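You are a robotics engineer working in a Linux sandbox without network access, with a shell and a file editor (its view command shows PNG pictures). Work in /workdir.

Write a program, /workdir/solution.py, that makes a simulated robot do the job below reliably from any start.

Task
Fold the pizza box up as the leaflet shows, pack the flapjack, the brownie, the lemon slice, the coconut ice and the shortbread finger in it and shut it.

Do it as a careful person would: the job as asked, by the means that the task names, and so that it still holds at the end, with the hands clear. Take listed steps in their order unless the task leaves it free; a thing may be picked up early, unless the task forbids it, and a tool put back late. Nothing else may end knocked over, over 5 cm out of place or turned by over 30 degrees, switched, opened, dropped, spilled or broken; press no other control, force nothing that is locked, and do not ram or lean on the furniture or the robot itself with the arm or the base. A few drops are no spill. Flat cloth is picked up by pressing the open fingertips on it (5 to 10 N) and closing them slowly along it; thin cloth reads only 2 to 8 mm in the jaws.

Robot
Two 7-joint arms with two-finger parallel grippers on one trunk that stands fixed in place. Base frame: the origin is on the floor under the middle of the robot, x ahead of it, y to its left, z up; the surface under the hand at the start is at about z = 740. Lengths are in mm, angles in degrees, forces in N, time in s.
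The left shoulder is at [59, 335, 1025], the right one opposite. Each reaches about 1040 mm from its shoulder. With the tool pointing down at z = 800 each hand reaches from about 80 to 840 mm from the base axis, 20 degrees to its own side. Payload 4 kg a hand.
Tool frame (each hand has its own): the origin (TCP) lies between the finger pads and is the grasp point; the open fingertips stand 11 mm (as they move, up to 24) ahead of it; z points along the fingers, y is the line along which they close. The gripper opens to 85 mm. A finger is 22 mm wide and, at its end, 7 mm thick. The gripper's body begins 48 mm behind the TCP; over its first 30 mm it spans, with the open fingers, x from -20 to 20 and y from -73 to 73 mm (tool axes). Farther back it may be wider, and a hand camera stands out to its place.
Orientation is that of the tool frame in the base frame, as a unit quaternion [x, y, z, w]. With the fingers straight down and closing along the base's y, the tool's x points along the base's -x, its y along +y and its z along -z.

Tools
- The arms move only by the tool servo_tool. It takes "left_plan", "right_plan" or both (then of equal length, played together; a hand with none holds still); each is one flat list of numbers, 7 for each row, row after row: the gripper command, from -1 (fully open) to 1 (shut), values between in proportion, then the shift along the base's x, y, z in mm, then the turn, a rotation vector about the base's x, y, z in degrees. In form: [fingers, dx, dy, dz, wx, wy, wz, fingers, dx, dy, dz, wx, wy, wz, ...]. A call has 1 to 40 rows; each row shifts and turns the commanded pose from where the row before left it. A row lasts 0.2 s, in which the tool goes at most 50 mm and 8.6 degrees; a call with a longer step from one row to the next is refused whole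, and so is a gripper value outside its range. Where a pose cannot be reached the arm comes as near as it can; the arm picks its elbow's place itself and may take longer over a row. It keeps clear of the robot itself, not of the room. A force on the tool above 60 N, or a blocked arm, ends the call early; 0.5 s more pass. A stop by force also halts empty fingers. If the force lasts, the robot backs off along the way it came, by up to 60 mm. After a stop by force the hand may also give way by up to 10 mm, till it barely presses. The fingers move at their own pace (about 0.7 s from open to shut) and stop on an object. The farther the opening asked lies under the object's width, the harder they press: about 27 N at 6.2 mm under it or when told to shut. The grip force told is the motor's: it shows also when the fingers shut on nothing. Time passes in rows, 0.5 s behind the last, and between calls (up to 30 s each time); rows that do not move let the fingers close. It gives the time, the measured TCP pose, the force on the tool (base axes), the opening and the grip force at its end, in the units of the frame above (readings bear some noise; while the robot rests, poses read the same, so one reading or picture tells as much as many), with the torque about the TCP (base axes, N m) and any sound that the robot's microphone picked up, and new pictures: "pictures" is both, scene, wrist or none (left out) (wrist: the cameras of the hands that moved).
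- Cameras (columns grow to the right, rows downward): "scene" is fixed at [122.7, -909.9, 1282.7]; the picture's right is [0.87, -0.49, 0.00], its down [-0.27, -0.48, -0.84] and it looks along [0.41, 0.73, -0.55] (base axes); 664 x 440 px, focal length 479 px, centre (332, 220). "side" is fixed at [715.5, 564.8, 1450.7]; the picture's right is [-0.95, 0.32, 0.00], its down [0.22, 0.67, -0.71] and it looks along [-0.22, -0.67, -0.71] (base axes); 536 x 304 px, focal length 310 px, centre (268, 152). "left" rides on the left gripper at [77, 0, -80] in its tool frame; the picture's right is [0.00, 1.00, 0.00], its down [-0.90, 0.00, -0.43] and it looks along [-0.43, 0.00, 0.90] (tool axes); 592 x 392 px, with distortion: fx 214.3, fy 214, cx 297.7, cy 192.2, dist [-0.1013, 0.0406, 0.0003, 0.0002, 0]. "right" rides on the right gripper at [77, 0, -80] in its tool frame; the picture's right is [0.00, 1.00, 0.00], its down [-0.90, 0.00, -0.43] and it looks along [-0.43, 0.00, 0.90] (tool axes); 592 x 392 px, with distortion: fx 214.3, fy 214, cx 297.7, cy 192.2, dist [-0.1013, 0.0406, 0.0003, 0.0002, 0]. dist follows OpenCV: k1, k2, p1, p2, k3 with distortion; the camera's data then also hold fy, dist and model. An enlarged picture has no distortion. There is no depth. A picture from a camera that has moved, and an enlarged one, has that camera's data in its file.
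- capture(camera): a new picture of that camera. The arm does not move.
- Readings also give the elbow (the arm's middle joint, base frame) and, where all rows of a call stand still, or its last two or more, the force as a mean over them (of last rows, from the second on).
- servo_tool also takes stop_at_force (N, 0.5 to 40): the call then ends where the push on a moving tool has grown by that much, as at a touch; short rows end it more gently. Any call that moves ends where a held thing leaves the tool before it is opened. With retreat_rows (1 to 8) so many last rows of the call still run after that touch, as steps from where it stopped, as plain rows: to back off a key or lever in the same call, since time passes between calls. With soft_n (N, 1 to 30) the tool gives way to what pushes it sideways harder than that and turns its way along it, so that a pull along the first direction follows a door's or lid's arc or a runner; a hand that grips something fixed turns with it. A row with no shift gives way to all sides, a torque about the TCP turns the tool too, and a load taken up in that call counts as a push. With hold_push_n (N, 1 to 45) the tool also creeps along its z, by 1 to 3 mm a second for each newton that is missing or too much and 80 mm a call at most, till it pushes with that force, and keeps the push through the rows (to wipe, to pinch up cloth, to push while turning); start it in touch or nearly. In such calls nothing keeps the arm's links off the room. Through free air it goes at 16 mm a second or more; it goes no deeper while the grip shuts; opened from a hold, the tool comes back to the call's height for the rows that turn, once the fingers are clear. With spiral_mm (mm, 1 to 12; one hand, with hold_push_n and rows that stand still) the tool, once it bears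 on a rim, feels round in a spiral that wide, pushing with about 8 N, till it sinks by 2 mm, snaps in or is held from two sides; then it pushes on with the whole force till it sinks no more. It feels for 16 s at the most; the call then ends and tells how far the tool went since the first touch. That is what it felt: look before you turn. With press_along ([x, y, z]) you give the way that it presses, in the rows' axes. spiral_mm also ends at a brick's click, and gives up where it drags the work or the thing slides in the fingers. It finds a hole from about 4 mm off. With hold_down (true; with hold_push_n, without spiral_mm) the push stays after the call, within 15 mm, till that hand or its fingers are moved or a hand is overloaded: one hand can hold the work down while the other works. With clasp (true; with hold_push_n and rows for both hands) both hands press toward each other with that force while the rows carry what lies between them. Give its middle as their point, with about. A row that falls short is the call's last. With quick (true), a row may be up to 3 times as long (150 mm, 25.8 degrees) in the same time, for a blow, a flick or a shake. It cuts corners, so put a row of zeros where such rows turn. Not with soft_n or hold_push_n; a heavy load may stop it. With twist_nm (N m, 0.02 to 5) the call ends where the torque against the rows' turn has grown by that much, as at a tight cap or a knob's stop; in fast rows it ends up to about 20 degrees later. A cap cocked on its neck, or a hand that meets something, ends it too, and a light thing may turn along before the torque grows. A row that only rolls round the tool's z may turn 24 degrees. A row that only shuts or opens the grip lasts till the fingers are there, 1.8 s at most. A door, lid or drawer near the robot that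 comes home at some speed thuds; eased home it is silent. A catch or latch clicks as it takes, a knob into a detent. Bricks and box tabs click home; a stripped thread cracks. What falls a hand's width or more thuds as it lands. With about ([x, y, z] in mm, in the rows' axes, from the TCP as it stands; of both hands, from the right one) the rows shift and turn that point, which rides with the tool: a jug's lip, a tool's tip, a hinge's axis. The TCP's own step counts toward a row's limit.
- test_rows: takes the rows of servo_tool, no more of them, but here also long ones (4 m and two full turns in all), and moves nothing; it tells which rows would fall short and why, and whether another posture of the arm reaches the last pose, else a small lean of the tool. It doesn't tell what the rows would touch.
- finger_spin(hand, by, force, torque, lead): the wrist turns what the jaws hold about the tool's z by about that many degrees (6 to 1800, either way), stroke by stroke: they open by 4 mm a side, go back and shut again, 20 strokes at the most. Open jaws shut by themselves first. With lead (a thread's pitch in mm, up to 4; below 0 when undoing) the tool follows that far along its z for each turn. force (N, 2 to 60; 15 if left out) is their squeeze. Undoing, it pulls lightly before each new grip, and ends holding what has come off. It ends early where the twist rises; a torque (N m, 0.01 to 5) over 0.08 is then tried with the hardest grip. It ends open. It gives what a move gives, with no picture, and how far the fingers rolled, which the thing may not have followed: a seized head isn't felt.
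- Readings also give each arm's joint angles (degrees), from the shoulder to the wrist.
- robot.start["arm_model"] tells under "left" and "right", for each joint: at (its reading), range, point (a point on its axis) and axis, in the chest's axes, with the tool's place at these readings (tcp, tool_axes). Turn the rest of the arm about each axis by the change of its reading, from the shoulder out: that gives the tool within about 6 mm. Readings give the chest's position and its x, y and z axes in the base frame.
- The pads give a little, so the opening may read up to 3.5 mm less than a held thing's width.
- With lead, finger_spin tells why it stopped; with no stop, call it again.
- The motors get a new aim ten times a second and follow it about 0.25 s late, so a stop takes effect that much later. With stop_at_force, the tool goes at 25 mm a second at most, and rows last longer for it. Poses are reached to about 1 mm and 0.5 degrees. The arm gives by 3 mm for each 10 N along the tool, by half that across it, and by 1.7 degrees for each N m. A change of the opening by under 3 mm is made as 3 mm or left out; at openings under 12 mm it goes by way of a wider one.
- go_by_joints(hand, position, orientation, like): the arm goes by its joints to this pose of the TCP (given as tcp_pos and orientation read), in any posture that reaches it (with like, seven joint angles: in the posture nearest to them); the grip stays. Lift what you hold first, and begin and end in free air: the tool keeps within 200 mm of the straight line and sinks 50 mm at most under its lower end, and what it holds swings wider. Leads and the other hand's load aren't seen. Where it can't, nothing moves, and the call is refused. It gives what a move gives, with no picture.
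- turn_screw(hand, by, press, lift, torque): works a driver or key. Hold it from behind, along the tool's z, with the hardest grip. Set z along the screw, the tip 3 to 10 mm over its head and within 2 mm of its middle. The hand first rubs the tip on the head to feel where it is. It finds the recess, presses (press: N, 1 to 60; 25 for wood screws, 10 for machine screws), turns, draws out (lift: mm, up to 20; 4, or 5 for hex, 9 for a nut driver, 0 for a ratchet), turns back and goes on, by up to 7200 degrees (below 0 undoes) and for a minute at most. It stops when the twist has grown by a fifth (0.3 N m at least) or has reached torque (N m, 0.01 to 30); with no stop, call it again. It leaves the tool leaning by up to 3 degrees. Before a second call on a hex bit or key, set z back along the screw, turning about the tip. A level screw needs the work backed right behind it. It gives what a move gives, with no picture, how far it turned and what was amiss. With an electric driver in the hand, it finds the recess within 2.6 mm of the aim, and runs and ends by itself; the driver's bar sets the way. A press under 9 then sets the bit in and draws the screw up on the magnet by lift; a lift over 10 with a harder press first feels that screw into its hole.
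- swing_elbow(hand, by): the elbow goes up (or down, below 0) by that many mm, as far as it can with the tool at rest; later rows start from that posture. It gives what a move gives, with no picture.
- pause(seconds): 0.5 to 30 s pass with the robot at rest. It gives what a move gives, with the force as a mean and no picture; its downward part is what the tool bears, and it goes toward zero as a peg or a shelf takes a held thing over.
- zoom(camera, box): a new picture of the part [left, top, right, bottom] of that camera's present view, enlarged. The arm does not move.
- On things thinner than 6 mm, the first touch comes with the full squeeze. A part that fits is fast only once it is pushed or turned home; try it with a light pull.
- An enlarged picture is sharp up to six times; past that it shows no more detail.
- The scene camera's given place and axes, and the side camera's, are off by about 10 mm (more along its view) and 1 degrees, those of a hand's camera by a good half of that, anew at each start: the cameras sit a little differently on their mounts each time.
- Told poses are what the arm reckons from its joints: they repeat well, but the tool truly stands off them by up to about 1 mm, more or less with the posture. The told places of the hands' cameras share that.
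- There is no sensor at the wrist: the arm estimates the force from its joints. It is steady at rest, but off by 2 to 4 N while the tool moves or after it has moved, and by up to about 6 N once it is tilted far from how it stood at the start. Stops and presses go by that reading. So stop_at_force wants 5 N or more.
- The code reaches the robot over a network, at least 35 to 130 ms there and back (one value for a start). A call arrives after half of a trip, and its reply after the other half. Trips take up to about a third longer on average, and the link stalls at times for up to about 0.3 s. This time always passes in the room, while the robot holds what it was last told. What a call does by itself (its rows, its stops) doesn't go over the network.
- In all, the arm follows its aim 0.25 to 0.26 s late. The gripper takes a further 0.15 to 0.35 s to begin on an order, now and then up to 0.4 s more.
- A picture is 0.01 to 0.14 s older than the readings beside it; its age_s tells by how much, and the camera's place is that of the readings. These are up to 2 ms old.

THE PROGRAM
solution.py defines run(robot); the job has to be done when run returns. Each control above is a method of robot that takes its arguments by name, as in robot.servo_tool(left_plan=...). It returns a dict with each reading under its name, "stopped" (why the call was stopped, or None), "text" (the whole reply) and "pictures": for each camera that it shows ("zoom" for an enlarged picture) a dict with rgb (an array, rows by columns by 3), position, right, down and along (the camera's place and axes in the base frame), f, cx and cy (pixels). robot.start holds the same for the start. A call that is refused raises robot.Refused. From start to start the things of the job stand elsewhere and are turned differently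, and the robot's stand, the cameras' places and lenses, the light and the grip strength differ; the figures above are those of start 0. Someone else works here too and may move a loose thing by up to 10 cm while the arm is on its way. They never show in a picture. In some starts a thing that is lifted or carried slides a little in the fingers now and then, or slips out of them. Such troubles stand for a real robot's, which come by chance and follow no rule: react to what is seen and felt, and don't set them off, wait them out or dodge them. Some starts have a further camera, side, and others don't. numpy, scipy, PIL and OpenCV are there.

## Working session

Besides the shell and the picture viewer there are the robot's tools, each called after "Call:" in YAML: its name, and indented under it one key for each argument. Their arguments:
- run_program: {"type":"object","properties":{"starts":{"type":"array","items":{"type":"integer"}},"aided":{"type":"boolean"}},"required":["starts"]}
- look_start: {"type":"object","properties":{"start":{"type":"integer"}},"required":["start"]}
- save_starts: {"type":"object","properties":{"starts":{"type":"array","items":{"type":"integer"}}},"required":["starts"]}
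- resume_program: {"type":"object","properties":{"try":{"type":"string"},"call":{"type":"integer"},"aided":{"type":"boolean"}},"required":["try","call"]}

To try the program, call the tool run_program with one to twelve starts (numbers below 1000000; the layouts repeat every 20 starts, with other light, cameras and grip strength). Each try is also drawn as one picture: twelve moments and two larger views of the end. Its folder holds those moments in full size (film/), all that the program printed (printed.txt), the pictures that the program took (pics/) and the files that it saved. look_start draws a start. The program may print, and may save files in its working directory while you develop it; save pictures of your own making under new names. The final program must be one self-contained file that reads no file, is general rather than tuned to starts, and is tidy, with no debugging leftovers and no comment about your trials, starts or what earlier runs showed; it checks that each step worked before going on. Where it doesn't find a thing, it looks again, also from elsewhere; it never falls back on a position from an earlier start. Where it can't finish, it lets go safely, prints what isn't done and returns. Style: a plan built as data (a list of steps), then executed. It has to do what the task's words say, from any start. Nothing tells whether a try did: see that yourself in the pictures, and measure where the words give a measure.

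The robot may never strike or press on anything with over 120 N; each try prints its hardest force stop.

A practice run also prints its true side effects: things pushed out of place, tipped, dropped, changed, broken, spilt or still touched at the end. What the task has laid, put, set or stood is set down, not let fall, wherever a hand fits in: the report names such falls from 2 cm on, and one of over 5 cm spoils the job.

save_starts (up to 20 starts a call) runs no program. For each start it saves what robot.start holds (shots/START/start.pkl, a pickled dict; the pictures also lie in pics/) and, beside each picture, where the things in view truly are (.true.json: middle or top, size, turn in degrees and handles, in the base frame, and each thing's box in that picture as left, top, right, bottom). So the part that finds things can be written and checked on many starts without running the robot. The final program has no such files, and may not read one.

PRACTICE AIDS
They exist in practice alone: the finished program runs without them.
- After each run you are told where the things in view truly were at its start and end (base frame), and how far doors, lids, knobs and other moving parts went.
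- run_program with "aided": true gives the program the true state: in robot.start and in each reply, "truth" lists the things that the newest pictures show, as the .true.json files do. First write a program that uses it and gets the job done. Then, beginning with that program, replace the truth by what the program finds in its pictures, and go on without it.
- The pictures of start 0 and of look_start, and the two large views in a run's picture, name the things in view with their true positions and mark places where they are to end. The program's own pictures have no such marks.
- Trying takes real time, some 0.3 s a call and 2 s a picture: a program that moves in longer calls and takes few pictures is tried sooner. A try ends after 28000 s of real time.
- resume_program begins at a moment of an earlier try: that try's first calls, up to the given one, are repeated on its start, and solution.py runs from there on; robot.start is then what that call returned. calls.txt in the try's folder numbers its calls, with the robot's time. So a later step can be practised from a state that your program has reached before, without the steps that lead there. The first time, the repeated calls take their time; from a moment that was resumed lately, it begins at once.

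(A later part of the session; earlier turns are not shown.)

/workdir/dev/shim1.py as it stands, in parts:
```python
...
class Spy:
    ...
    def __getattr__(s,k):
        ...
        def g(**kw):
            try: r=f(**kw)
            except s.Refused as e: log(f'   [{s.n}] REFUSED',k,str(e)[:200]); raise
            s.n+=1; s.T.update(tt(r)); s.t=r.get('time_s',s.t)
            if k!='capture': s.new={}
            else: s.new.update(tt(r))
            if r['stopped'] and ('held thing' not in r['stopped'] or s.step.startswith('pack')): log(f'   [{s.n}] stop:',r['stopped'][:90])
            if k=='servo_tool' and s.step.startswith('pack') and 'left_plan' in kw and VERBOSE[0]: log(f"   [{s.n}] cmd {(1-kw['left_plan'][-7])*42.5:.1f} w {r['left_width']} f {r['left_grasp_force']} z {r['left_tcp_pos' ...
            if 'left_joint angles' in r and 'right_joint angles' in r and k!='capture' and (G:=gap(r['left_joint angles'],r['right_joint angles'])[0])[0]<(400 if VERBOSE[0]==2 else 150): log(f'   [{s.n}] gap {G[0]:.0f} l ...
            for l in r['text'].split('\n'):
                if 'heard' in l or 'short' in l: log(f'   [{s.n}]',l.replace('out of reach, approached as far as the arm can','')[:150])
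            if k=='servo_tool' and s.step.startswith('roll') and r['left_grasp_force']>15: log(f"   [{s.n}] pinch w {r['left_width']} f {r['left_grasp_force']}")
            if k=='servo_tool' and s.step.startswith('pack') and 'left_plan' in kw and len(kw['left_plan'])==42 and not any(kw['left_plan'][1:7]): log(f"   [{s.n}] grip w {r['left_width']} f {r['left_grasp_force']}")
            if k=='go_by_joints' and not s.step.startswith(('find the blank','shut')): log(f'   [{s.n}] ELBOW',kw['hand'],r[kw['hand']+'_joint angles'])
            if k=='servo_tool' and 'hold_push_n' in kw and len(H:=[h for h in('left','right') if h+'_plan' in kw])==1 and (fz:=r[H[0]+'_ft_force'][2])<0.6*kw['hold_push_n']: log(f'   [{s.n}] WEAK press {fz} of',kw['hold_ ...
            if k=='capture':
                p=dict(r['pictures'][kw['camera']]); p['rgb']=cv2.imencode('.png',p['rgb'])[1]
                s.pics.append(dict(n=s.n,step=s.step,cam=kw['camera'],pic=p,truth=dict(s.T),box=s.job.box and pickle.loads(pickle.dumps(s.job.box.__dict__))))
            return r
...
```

```bash
cd /workdir && sed -n 300,380p runs/093_start56/calls.txt | tr '\n' ';' | sed 's/servo_tool/st/g; s/capture/cap/g'; echo; echo; sed -n 370,500p runs/093_start59/calls.txt | tr '\n' ';' | sed 's/servo_tool/st/g; s/capture/cap/g'; echo; grep -n "CAKES\b" -A8 src/d_survey.py src/c_sight.py src/b_box.py | head -60; cat dev/shim1.py; cat dev/res0.py; cat rs.sh
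```

```text
300 546.9 s st;301 547.9 s st;302 548.0 s cap;303 548.0 s cap;304 549.4 s st;305 549.5 s cap;306 549.6 s cap;307 551.0 s st;308 553.3 s st;309 555.3 s st;310 557.0 s st;311 558.2 s st;312 559.9 s st;313 561.7 s st;314 561.8 s cap;315 561.9 s cap;316 564.2 s st;317 566.4 s st;318 566.4 s cap;319 567.7 s st;320 567.8 s cap;321 569.0 s st;322 571.1 s st;323 575.1 s st;324 575.2 s cap;325 575.3 s cap;326 577.0 s st;327 578.4 s st;328 580.2 s st;329 581.1 s st;330 581.2 s cap;331 584.4 s st;332 584.5 s cap;333 585.9 s st;334 586.0 s cap;335 587.2 s st;336 589.6 s st;337 592.9 s st;338 593.0 s cap;339 593.1 s cap;340 595.0 s st;341 596.3 s st;342 598.1 s st;343 599.1 s st;344 599.1 s cap;345 602.1 s st;346 602.2 s cap;347 603.5 s st;348 603.6 s cap;349 604.8 s st;350 606.8 s st;351 608.6 s st;352 611.3 s st;353 611.4 s cap;354 611.5 s cap;355 613.2 s st;356 614.6 s st;357 616.4 s st;358 617.3 s st;359 617.4 s cap;360 619.8 s st;361 619.9 s cap;362 621.1 s st;363 621.2 s cap;364 622.4 s st;365 624.8 s st;366 627.5 s st;367 627.6 s cap;368 627.7 s cap;369 629.4 s st;370 631.0 s st;371 632.4 s st;372 634.2 s st;373 635.1 s st;374 635.2 s cap;375 638.4 s st;376 638.5 s cap;377 639.7 s st;378 639.8 s cap;379 641.0 s st;380 643.1 s st;

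370 629.8 s st;371 630.7 s st;372 630.8 s cap;373 633.8 s st;374 633.8 s cap;375 635.0 s st;376 635.1 s cap;377 636.3 s st;378 638.6 s st;379 642.5 s st;380 642.6 s cap;381 642.6 s cap;382 645.1 s st;383 646.5 s st;384 648.4 s st;385 649.4 s st;386 649.4 s cap;387 652.6 s st;388 652.7 s cap;389 653.9 s st;390 653.9 s cap;391 655.1 s st;392 657.5 s st;393 660.8 s st;394 660.9 s cap;395 660.9 s cap;396 662.7 s st;397 664.0 s st;398 666.0 s st;399 667.1 s st;400 667.1 s cap;401 669.3 s st;402 669.4 s cap;403 670.6 s st;404 670.6 s cap;405 671.8 s st;406 674.0 s st;407 676.3 s st;408 676.4 s cap;409 676.4 s cap;410 678.2 s st;411 679.5 s st;412 681.3 s st;413 683.0 s st;414 683.0 s cap;415 686.3 s st;416 686.3 s cap;417 687.5 s st;418 687.6 s cap;419 688.8 s st;420 690.8 s st;421 692.6 s st;422 693.3 s st;423 694.1 s st;424 694.8 s st;425 695.6 s st;426 697.3 s st;427 699.5 s st;428 700.2 s st;429 701.1 s st;430 701.9 s st;431 702.6 s st;432 704.4 s st;433 705.7 s st;434 706.7 s st;435 710.2 s st;436 710.3 s cap;437 712.2 s st;438 712.3 s cap;439 715.6 s st;440 715.7 s cap;441 717.8 s st;442 717.9 s cap;443 724.5 s st;444 724.6 s cap;445 725.8 s st;446 725.9 s cap;447 727.0 s st;448 729.2 s st;449 730.0 s st;450 730.7 s st;451 731.4 s st;452 732.2 s st;453 733.9 s st;454 736.1 s st;455 736.8 s st;456 737.6 s st;457 738.3 s st;458 739.1 s st;459 740.8 s st;460 742.2 s st;461 743.2 s st;462 746.8 s st;463 746.8 s cap;464 748.8 s st;465 748.9 s cap;466 752.2 s st;467 752.3 s cap;468 755.0 s st;469 755.0 s cap;470 762.6 s st;471 762.6 s cap;472 763.8 s st;473 763.9 s cap;474 765.1 s st;475 767.2 s st;476 768.0 s st;477 768.7 s st;478 769.5 s st;479 770.2 s st;480 772.0 s st;481 774.1 s st;482 777.7 s st;483 777.7 s cap;484 777.8 s cap;485 778.7 s st;486 780.2 s st;487 781.0 s st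;488 782.3 s st;489 784.1 s st;490 785.0 s st;491 785.1 s cap;492 787.0 s st;493 787.1 s cap;494 787.1 s cap;495 788.5 s st;496 788.5 s cap;497 788.6 s cap;498 790.0 s st;499 792.5 s st;500 793.9 s st;


# ---- logging shim (the program does not use the truth)
import pickle, time
np.set_printoptions(precision=1, suppress=True, linewidth=200)
SH={'right side':'RS','left side':'LS','right front ear':'RF','left front ear':'LF','right back ear':'RB','left back ear':'LB','front wall':'FW','wall top':'WT','inner wall':'IW','back wall':'BW','lid':'LID','right lid wing':'RW','left lid wing':'LW','lid flap':'FL','base':'B'}
def log(*a):
    with open('log.txt','a') as f: print(*a,file=f)
def tt(r): return {t['name'].replace('pizza box ',''):t for t in r.get('truth',[])}
def tpose(T):
    t=T['pizza box']; yaw=t['yaw']
    ys=[np.degrees(np.arctan2(*(np.array(v['axis'])[1::-1])))+o for k,o in(('back wall',0),('front wall',180),('right side',90),('left side',-90)) if (v:=T.get(k))]
    yaw+=np.mean([0]+[(y-yaw+180)%360-180 for y in ys]); c=vec(*t['centre'])+spin(yaw)@vec(0,-96.5*(1-cos(t['tilt'])),0)
    return c[0],c[1],yaw%360,t['tilt']
class Spy:
    def __init__(s,r): s.r=r; s.n=N0; s.T={}; s.new={}; s.start=r.start; s.Refused=r.Refused; s.step=''; s.T.update(tt(r.start)); s.pics=[]; s.t=0; s.states={}; s.job=None
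    def __getattr__(s,k):
        f=getattr(s.r,k)
        def g(**kw):
            try: r=f(**kw)
            except s.Refused as e: log(f'   [{s.n}] REFUSED',k,str(e)[:200]); raise
            s.n+=1; s.T.update(tt(r)); s.t=r.get('time_s',s.t)
            if k!='capture': s.new={}
            else: s.new.update(tt(r))
            if r['stopped'] and ('held thing' not in r['stopped'] or s.step.startswith('pack')): log(f'   [{s.n}] stop:',r['stopped'][:90])
            if k=='servo_tool' and s.step.startswith('pack') and 'left_plan' in kw and VERBOSE[0]: log(f"   [{s.n}] cmd {(1-kw['left_plan'][-7])*42.5:.1f} w {r['left_width']} f {r['left_grasp_force']} z {r['left_tcp_pos'][2]} F {r['left_ft_force']}")
            if 'left_joint angles' in r and 'right_joint angles' in r and k!='capture' and (G:=gap(r['left_joint angles'],r['right_joint angles'])[0])[0]<(400 if VERBOSE[0]==2 else 150): log(f'   [{s.n}] gap {G[0]:.0f} links {G[1:]} j3 {r["left_joint angles"][2]} {r["right_joint angles"][2]}')
            for l in r['text'].split('\n'):
                if 'heard' in l or 'short' in l: log(f'   [{s.n}]',l.replace('out of reach, approached as far as the arm can','')[:150])
            if k=='servo_tool' and s.step.startswith('roll') and r['left_grasp_force']>15: log(f"   [{s.n}] pinch w {r['left_width']} f {r['left_grasp_force']}")
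            if k=='servo_tool' and s.step.startswith('pack') and 'left_plan' in kw and len(kw['left_plan'])==42 and not any(kw['left_plan'][1:7]): log(f"   [{s.n}] grip w {r['left_width']} f {r['left_grasp_force']}")
            if k=='go_by_joints' and not s.step.startswith(('find the blank','shut')): log(f'   [{s.n}] ELBOW',kw['hand'],r[kw['hand']+'_joint angles'])
            if k=='servo_tool' and 'hold_push_n' in kw and len(H:=[h for h in('left','right') if h+'_plan' in kw])==1 and (fz:=r[H[0]+'_ft_force'][2])<0.6*kw['hold_push_n']: log(f'   [{s.n}] WEAK press {fz} of',kw['hold_push_n'])
            if k=='capture':
                p=dict(r['pictures'][kw['camera']]); p['rgb']=cv2.imencode('.png',p['rgb'])[1]
                s.pics.append(dict(n=s.n,step=s.step,cam=kw['camera'],pic=p,truth=dict(s.T),box=s.job.box and pickle.loads(pickle.dumps(s.job.box.__dict__))))
            return r
        return g
import pickle,numpy as np
from scipy.spatial.transform import Rotation as Rt
AM={'left': {'at': [-9.54, 26.31, -36.81, 86.09, 16.11, 73.0, 150.83], 'range': [[-175.0, 175.0], [-126.0, 126.0], [-175.0, 175.0], [2.0, 145.0], [-175.0, 175.0], [-117.0, 117.0], [-175.0, 175.0]], 'point': [[60.0, 330.0, -128.4], [59.1, 335.3, 0.0], [150.0, 357.0, 188.6], [239.4, 366.9, 378.9], [411.0, 264.2, 319.5], [499.3, 214.7, 288.5], [499.1, 214.6, 121.0]], 'axis': [[0.0, 0.0, -1.0], [-0.1658, 0.9862, 0.0], [0.4371, 0.0735, 0.8964], [0.3969, 0.8786, -0.2656], [0.835, -0.4658, -0.2929], [0.4871, 0.8734, -0.0003], [-0.0006, 0.0, -1.0]], 'slides': [False, False, False, False, False, False, False], 'tcp': [499.0, 214.6, -21.0], 'tool_axes': [[-1.0, -0.0004, 0.0006], [-0.0004, 1.0, 0.0], [-0.0006, 0.0, -1.0]]}, 'right': {'at': [-27.88, 30.64, -65.49, 82.69, 27.8, 84.17, 142.76], 'range': [[-175.0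, 175.0], [-126.0, 126.0], [-175.0, 175.0], [2.0, 145.0], [-175.0, 175.0], [-117.0, 117.0], [-175.0, 175.0]], 'point': [[60.0, -330.0, -128.4], [57.5, -334.8, 0.0], [149.3, -390.5, 181.0], [240.9, -436.0, 365.0], [402.9, -305.9, 347.0], [486.7, -242.0, 336.4], [486.8, -241.8, 169.0]], 'axis': [[0.0, 0.0, 1.0], [0.4677, 0.8839, 0.0], [-0.4505, 0.2384, -0.8604], [-0.4979, 0.7328, 0.4637], [-0.7924, -0.6018, 0.1002], [-0.6049, 0.7963, -0.0004], [-0.0014, -0.0005, 1.0]], 'slides': [False, False, False, False, False, False, False], 'tcp': [487.0, -241.7, 26.9], 'tool_axes': [[-1.0, 0.0004, -0.0014], [0.0004, 1.0, 0.0005], [0.0014, 0.0005, -1.0]]}}
def fk(side,q):
    m=AM[side]; R=np.eye(3); t=np.zeros(3); P=[]
    for a,p,q0,qi in zip(m['axis'],m['point'],m['at'],q):
        p=np.array(p,float); P.append(R@p+t+(0,0,1024.8)); Ri=Rt.from_rotvec(np.array(a)*(qi-q0),degrees=True).as_matrix()
        t=t+R@(p-Ri@p); R=R@Ri
    return np.array(P+[R@np.array(m['tcp'])+t+(0,0,1024.8)]),R@np.array(m['tool_axes']).T
def gap(ql,qr):
    A,_=fk('left',ql); B,_=fk('right',qr); ts=np.linspace(0,1,12)[:,None]; best=[]
    for i in range(1,7):
        for j in range(1,7):
            a=A[i]+ts*(A[i+1]-A[i]); b=B[j]+ts*(B[j+1]-B[j]); best.append((np.linalg.norm(a[:,None]-b,axis=2).min().round(),i,j))
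    return sorted(best)[:3]
SPY=[None]; N0=0; VERBOSE=[0]
_lb=locate_box; _fb=fit_box; LAST=[0]
def fit_box(*a,**k):
    LAST[0]=r=_fb(*a,**k); return r
def locate_box(box,views):
    old=vec(box.x,box.y,box.yaw); oa=dict(box.angles); od=dict(box.doubts); ok=_lb(box,views); T=SPY[0].new
    ch=[f"{SH[k]}={box.angles[k]:.0f}"+(f"({T[k]['now']:.0f})" if k in T else '') for k in SH if od[k]>=10 or abs(box.angles[k]-oa[k])>6]
    new=vec(box.x,box.y,box.yaw); err=new-tpose(T)[:3] if 'pizza box' in T else np.zeros(3); err[2]=wrap(err[2])
    bad=np.abs(err*(1,1,3)).max()>2.5
    if ch or np.abs(new-old).max()>2 or not ok or bad or LAST[0][1]<0.85: log(f'   [{SPY[0].n}] {"box" if ok else "LOST"} {box.x:.0f},{box.y:.0f}/{box.yaw:.1f} d={(new-old).round()} q={LAST[0][0]:.0f}/{LAST[0][1]:.2f}',f'ERR={err}' if bad else '',*ch)
    return ok
_fc=fit_cake
def fit_cake(cake,views,span,swing):
    c,m=_fc(cake,views,span,swing); T=SPY[0].T
    if swing<90: log(f'   [{SPY[0].n}] {c.name[:4]} misfit {m:.2f} d={vec(c.x-cake.x,c.y-cake.y,c.yaw-cake.yaw)}',f"err={vec(c.x,c.y)-T[c.name]['centre'][:2]}" if c.name in T else '')
    return c,m
_fcs=find_cakes
def find_cakes(views,edge,known,limit):
    C=_fcs(views,edge,known,limit); T=SPY[0].T
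    log(f'   [{SPY[0].n}] cakes',*[f"{n[:2]} {c.x:.0f},{c.y:.0f} m{_fc(c,[v for v in views if v.shows(c.foot()+15*UP,35)] or views,0,0)[1]:.1f}"+(f" e{np.hypot(*(vec(c.x,c.y)-T[n]['centre'][:2])):.0f}" if n in T else '') for n,c in C.items()]); return C
_perform=perform; _run=run
def perform(job,step,placing=None):
    s=job.robot; s.job=job; s.step=step.name; log(f'{step.name} @{s.n} j3',*[int(h.read('joint angles')[2]) for h in job.hands.values()])
    s.states[s.n]=pickle.loads(pickle.dumps(dict(step=step.name,goal=job.goal and job.goal.__dict__,box=job.box and job.box.__dict__,edge=job.edge and (job.edge.x,job.edge.slope),packed=job.packed,cakes={k:c.__dict__ for k,c in job.cakes.items()},
        hold=next((k for k,v in globals().items() if v is job.hold and isinstance(v,Hold)),None),eyes={e.name:(e.mount,e.table) for e in job.eyes.values()},
        hands={h.name:(h.place,h.axes,h.width,h.holding) for h in job.hands.values()})))
    _perform(job,step,placing)
    if step.action is calibrate: log('   mounts',*[e.mount for e in job.eyes.values()],f'edge {job.edge.x:.0f} {job.edge.slope:.4f} box {job.box.x:.0f},{job.box.y:.0f}/{job.box.yaw:.1f} q={LAST[0][0]:.0f}/{LAST[0][1]:.2f}',vec(job.box.x,job.box.y,job.box.yaw)-tpose(s.T)[:3] if 'pizza box' in s.T else '')
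def has_moved(job):
    seen=replace(job.box); ok=_lb(seen,job.views()); d=vec(seen.x-job.box.x,seen.y-job.box.y,seen.yaw-job.box.yaw)
    if not ok or np.abs(d*(1,1,3)).max()>3: log(f'   [{SPY[0].n}] CLOSE look {ok} d={d} q={LAST[0][0]:.0f}/{LAST[0][1]:.2f}')
    return ok and not seen.is_at(job.box,12)
Job.has_moved=has_moved
_wd=Job.withdraw
def withdraw(job):
    import sys; log('   WITHDRAW',sys.exc_info()[1]); _wd(job)
Job.withdraw=withdraw
_mh=move_hands
def move_hands(paths,**kw):
    want={h:[p for p in path if p.place is not None] for h,path in paths.items()}
    r=_mh(paths,**kw)
    for h,path in want.items():
        ds=[np.linalg.norm(p.place-WRIST_BACK*p.axes[:,2]-SHOULDERS[h.name]) for p in path if p.axes is not None]
        if ds and (min(ds)<245 or max(ds)>735): log(f'   [{SPY[0].n}] reach {h.name} {min(ds):.0f}..{max(ds):.0f}')
        e=np.linalg.norm(h.read('tcp_pos')-h.place); ea=np.linalg.norm(turn_between(Rotation.from_quat(h.read('orientation')).as_matrix(),h.axes))
        if (e>6 or ea>4) and not h.holding: log(f'   [{SPY[0].n}] off {h.name} {e:.0f}/{ea:.0f}',h.read('joint angles').round(),h.read('ft_force'))
    return r
def run(robot):
    SPY[0]=s=Spy(robot); t0=time.time()
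    try: _run(s)
    finally:
        log('end',s.n,s.t,'real',round(time.time()-t0)); pickle.dump(dict(pics=s.pics,states=s.states),open('data.pkl','wb'))
# resume a try that has no data.pkl: the box is taken from the truth
def restore(robot):
    job=Job(robot); robot.job=job
    for c in ('scene','left','right'): robot.capture(camera=c)
    job.box=Box(*tpose(robot.T)[:3]); job.goal=replace(job.box)
    for k in SH:
        if k in robot.T: job.box.angles[k]=robot.T[k]['now']
    log('truth',vec(*tpose(robot.T)),{SH[k]:round(robot.T[k]['now']) for k in SH if k in robot.T},'L',job.left.place,job.left.read('joint angles'),'R',job.right.place,job.right.read('ft_force'))
    return job
def _run(robot): experiment(restore(robot))
#!/bin/bash
cd /workdir; echo "RUN='$1'; N0=$2" > /tmp/rs_args.py; shift; shift; ./mk1.sh /tmp/rs_args.py dev/res.py "$@"
```

```bash
cd /workdir && cat src/d_survey.py
```

```text
# ---------------------------------------------------------------------------------------------
# Finding things
# ---------------------------------------------------------------------------------------------

POSTURE = vec(-15, 28, -45, 85, 20, 75, 55)  # joint angles from which either arm reaches all over the box
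CAKE_LOOKOUTS = ((130, 40, 360), (310, 100, 360), (220, 200, 270), (220, -20, 270), (170, -110, 360), (110, 140, 310))


def find_blank(job):
    """Bring both arms into their working posture, high over the table, and look for the blank."""
    lookouts = (job.right, vec(450, -330, 1030), 90), (job.left, vec(470, 60, 1030), 270)
    for shift in ((0, 0, 0), (-40, -60, 50), (40, 60, 50), (0, 30, 0)):
        if not all([hand.go_by_joints(place + shift, leaning(0, 0, azimuth), POSTURE)
                    for hand, place, azimuth in lookouts]):
            continue
        views, job.box = job.views(), Box(460, -220, 175)
        search_box(job.box, views, 200, 50)
        if fit_box(replace(job.box), views, list(job.eyes.values()), (12, 9, 6, 4))[0] > 80:
            return True
    return False


def calibrate(job):
    """Work out from the flat blank, seen two ways round, how the cameras truly sit. Then find the table's edge."""
    box, views = job.box, []
    across = {hand: hand.within_reach(box.tip((0, y, 230), leaning(0, y / 1500, azimuth), 85))
              for hand, y, azimuth in ((job.left, -150, 90), (job.right, 170, 270))}
    for poses in (across, {hand: job.lookout(hand) for hand in across}):
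        job.go_to(poses)
        views += job.views()
    search_box(box, views[2:], 130, 35)
    count, share = fit_box(box, views, list(job.eyes.values()), (12, 9, 9, 6, 4, 3, 3))
    job.edge = locate_edge(views, box.y)
    return bool(count > 400 and share > 0.92)


def count_cakes(job):
    """Look over the left part of the table, from ever more places, until all the loose cakes are found."""
    hand, views = job.left, []
    for inset, y, azimuth in CAKE_LOOKOUTS:
        job.travel(hand, hand.within_reach(Pose(vec(job.edge.x + inset, y, 1040), leaning(0, 0, azimuth), 85)))
        views.append(job.eyes[hand].view())
        if len(views) > 3:
            limit = SURE_MISFIT if len(views) < len(CAKE_LOOKOUTS) else WORST_MISFIT
            loose = find_cakes(views, job.edge, [job.cakes[name] for name in job.packed], limit)
            if len(loose) + len(job.packed) == len(SIZES):
                job.cakes.update({name: replace(cake, z=job.box.level(cake.foot())) for name, cake in loose.items()})
                return
    raise Failed("not all of the cakes are to be seen")


def spot_cake(job, name, play=12, limit=SURE_MISFIT):
    """Find a cake near where it should be, from where the left hand is. Tells whether it was there."""
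    cake = job.cakes[name]
    seen, misfit = fit_cake(cake, [job.eyes[job.left].view()], 20, 20)
    if misfit > limit:
        return False
    job.cakes[name] = replace(seen, z=job.box.level(seen.foot()))
    return bool(np.hypot(seen.x - cake.x, seen.y - cake.y) < play and abs(wrap(seen.yaw - cake.yaw)) < 12)
```

```bash
cd /workdir && ls -t dev | tr '\n' ' '; echo; ls runs | tr '\n' ' '; echo; grep -n "SIZES" -A3 src/c_sight.py | head -30; grep -ln "grasp_force" dev/*.py /tmp/*.py 2>/dev/null
```

```text
joint.py res0.py drop.py cv6.py shim1.py cv9.py cv8.py cv7.py cv5.py res.py cv3.py cv1.py cv4.py cv2_.py trace.py kclose.py kin.py fk.py sub.py vt.py x2.py shim0.py vl.py x1.py dry.py truths.py r.py p6.py p4.py p2.py lib.py p5.py p3.py common.py o4.py k1.py o3.py e5.py p1.py e4.py o2.py e3.py e2.py ortho.py e1.py 
002_start8 003_start12 004_start2 005_start14 006_start14 007_start14 008_start14 009_start12 010_start12 011_start12 012_start11 012_start12 012_start14 013_start12 014_start12 015_start12 016_start12 017_start12 018_start12 019_start12 020_start12 021_start12 022_start12 023_start12 024_start12 025_start12 026_start12 027_start12 028_start12 029_start12 030_start12 031_start12 032_start12 033_start12 034_start0 034_start18 034_start4 035_start0 036_start18 037_start0 037_start16 037_start18 038_start18 039_start0 039_start17 039_start18 040_start18 041_start0 042_start0 042_start18 043_start0 043_start18 044_start0 045_start0 046_start0 047_start0 048_start0 049_start0 050_start0 051_start0 052_start0 053_start0 054_start0 055_start0 056_start0 057_start18 058_start18 059_start18 060_start1 060_start2 060_start3 060_start4 061_start1 062_start1 063_start1 064_start1 065_start1 066_start1 067_start10 067_start5 067_start6 067_start7 067_start8 067_start9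 068_start9 069_start9 070_start9 071_start9 072_start9 073_start9 074_start11 074_start13 074_start15 074_start17 074_start26 074_start28 075_start26 076_start14 076_start19 076_start20 076_start31 076_start36 076_start46 077_start20 078_start21 078_start22 078_start23 078_start24 078_start25 078_start40 079_start23 080_start27 080_start29 080_start30 080_start32 080_start33 080_start34 080_start35 080_start37 080_start38 080_start39 080_start41 080_start48 081_start32 081_start35 082_start35 083_start32 084_start32 085_start32 086_start32 087_start26 087_start32 087_start35 087_start37 088_start35 089_start32 090_start42 090_start43 090_start44 090_start45 090_start47 090_start49 090_start52 090_start55 090_start57 090_start58 090_start60 090_start66 091_start57 092_start57 093_start50 093_start51 093_start53 093_start54 093_start56 093_start59 093_start61 093_start62 093_start63 093_start64 093_start72 093_start77 
328:    kinds = [name for name in SIZES if all(cake.name != name for cake in known)]
329-    for _ in range(14):
330-        for cake in taken:
331-            scores[cake.covers(spots, 18)] = 0
--
338:            fits = {name: fit_cake(Cake(name, SIZES[name], x, y, TABLE, 0), showing, 20, 90) for name in SIZES}
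339-            best, _ = min(fits.values(), key=lambda fit: fit[1])
340-            if edge.inset(best.foot()) > 12 and not any(cake.covers(best.foot(), 8) for cake in taken):
341-                doubt = 3 * max(clutter(best, showing) - 0.15, 0)
dev/dry.py
dev/kin.py
dev/p6.py
dev/shim0.py
dev/shim1.py
/tmp/x3.py
/tmp/x5.py
```

```bash
cd /workdir && for d in runs/06[0-9]* runs/07* runs/087* runs/09*; do if [ -f $d/log.txt ]; then awk -v d=$d '/^pack the/{c=$3} /grip w|stop: /{ if (c!="") print d, c, $0}' $d/log.txt; fi; done | grep -c . ; for d in runs/0[6-9]*; do if [ -f $d/log.txt ]; then awk -v d=$d '/^pack the/{c=$3} /^bring the box bet/{c=""} /grip w|stop: /{ if (c!="") printf "%s %s %s\n", d, c, $0}' $d/log.txt; fi; done | grep -A1 -B0 "stop: " | cut -c6-150 | head -70
```

```text
229
060_start1 shortbread    [370] stop: stopped in row 6 (left hand): the held thing left the tool; the commanded pose is now the 
060_start1 shortbread    [370] grip w 23.2 f 0.5

060_start3 flapjack    [309] stop: stopped in row 6 (left hand): the held thing left the tool; the commanded pose is now the 
060_start3 flapjack    [309] grip w 30.7 f 2.8

067_start10 brownie    [358] stop: stopped in row 6 (left hand): the held thing left the tool; the commanded pose is now the 
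067_start10 brownie    [358] grip w 40.9 f 2.6

067_start10 brownie    [364] stop: stopped in row 4 (left hand): the held thing left the tool; the commanded pose is now the 
067_start10 lemon    [372] grip w 31.5 f 2.2
067_start10 coconut    [384] stop: stopped in row 5 (left hand): the held thing left the tool; the commanded pose is now the 
067_start10 coconut    [384] grip w 50.8 f 0.0

067_start5 lemon    [351] stop: stopped in row 6 (left hand): the held thing left the tool; the commanded pose is now the 
067_start5 lemon    [351] grip w 31.1 f 0.0

067_start7 flapjack    [297] stop: stopped in row 15 (left hand): the held thing left the tool; the commanded pose is now the
067_start7 brownie    [309] grip w 41.1 f 1.0
067_start7 lemon    [321] stop: stopped in row 6 (left hand): the held thing left the tool; the commanded pose is now the 
067_start7 lemon    [321] grip w 26.0 f 12.6

067_start7 shortbread    [346] stop: stopped in row 6 (left hand): the held thing left the tool; the commanded pose is now the 
067_start7 shortbread    [346] grip w 25.5 f 0.0

072_start9 lemon    [380] stop: stopped in row 10 (left hand): the held thing left the tool; the commanded pose is now the
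072_start9 coconut    [392] grip w 41.2 f 0.9

073_start9 lemon    [372] stop: stopped in row 6 (left hand): the held thing left the tool; the commanded pose is now the 
073_start9 lemon    [372] grip w 31.7 f 1.6

073_start9 shortbread    [401] stop: stopped in row 6 (left hand): the held thing left the tool; the commanded pose is now the 
073_start9 shortbread    [401] grip w 27.2 f 5.0

074_start15 flapjack    [325] stop: stopped in row 6 (left hand): the held thing left the tool; the commanded pose is now the 
074_start15 flapjack    [325] grip w 31.9 f 0.9

074_start28 brownie    [315] stop: stopped in row 6 (left hand): the held thing left the tool; the commanded pose is now the 
074_start28 brownie    [315] grip w 42.0 f 0.8

076_start19 flapjack    [355] stop: stopped in row 6 (left hand): the held thing left the tool; the commanded pose is now the 
076_start19 flapjack    [355] grip w 30.8 f 0.1

076_start19 coconut    [399] stop: stopped in row 7 (left hand): the held thing left the tool; the commanded pose is now the 
076_start19 shortbread    [413] grip w 25.2 f 3.0
076_start31 flapjack    [371] stop: stopped in row 6 (left hand): the held thing left the tool; the commanded pose is now the 
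076_start31 flapjack    [371] grip w 32.0 f 0.9

076_start31 brownie    [387] stop: stopped in row 8 (left hand): the held thing left the tool; the commanded pose is now the 
076_start31 lemon    [401] grip w 31.2 f 3.4

076_start31 shortbread    [429] stop: stopped in row 6 (left hand): the held thing left the tool; the commanded pose is now the 
076_start31 shortbread    [429] grip w 25.2 f 0.1

076_start36 flapjack    [318] stop: stopped in row 6 (left hand): the held thing left the tool; the commanded pose is now the 
076_start36 flapjack    [318] grip w 26.4 f 14.5

076_start36 brownie    [333] stop: stopped in row 6 (left hand): the held thing left the tool; the commanded pose is now the 
076_start36 brownie    [333] grip w 35.9 f 12.5

076_start46 brownie    [358] stop: stopped in row 6 (left hand): the held thing left the tool; the commanded pose is now the 
076_start46 brownie    [358] grip w 41.5 f 0.6

076_start46 shortbread    [413] stop: stopped in row 6 (left hand): the held thing left the tool; the commanded pose is now the 
076_start46 shortbread    [413] grip w 25.1 f 0.0

078_start21 flapjack    [355] stop: stopped in row 6 (left hand): the held thing left the tool; the commanded pose is now the 
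078_start21 flapjack    [355] grip w 31.6 f 2.1

078_start21 brownie    [382] stop: stopped in row 6 (left hand): the held thing left the tool; the commanded pose is now the 
```

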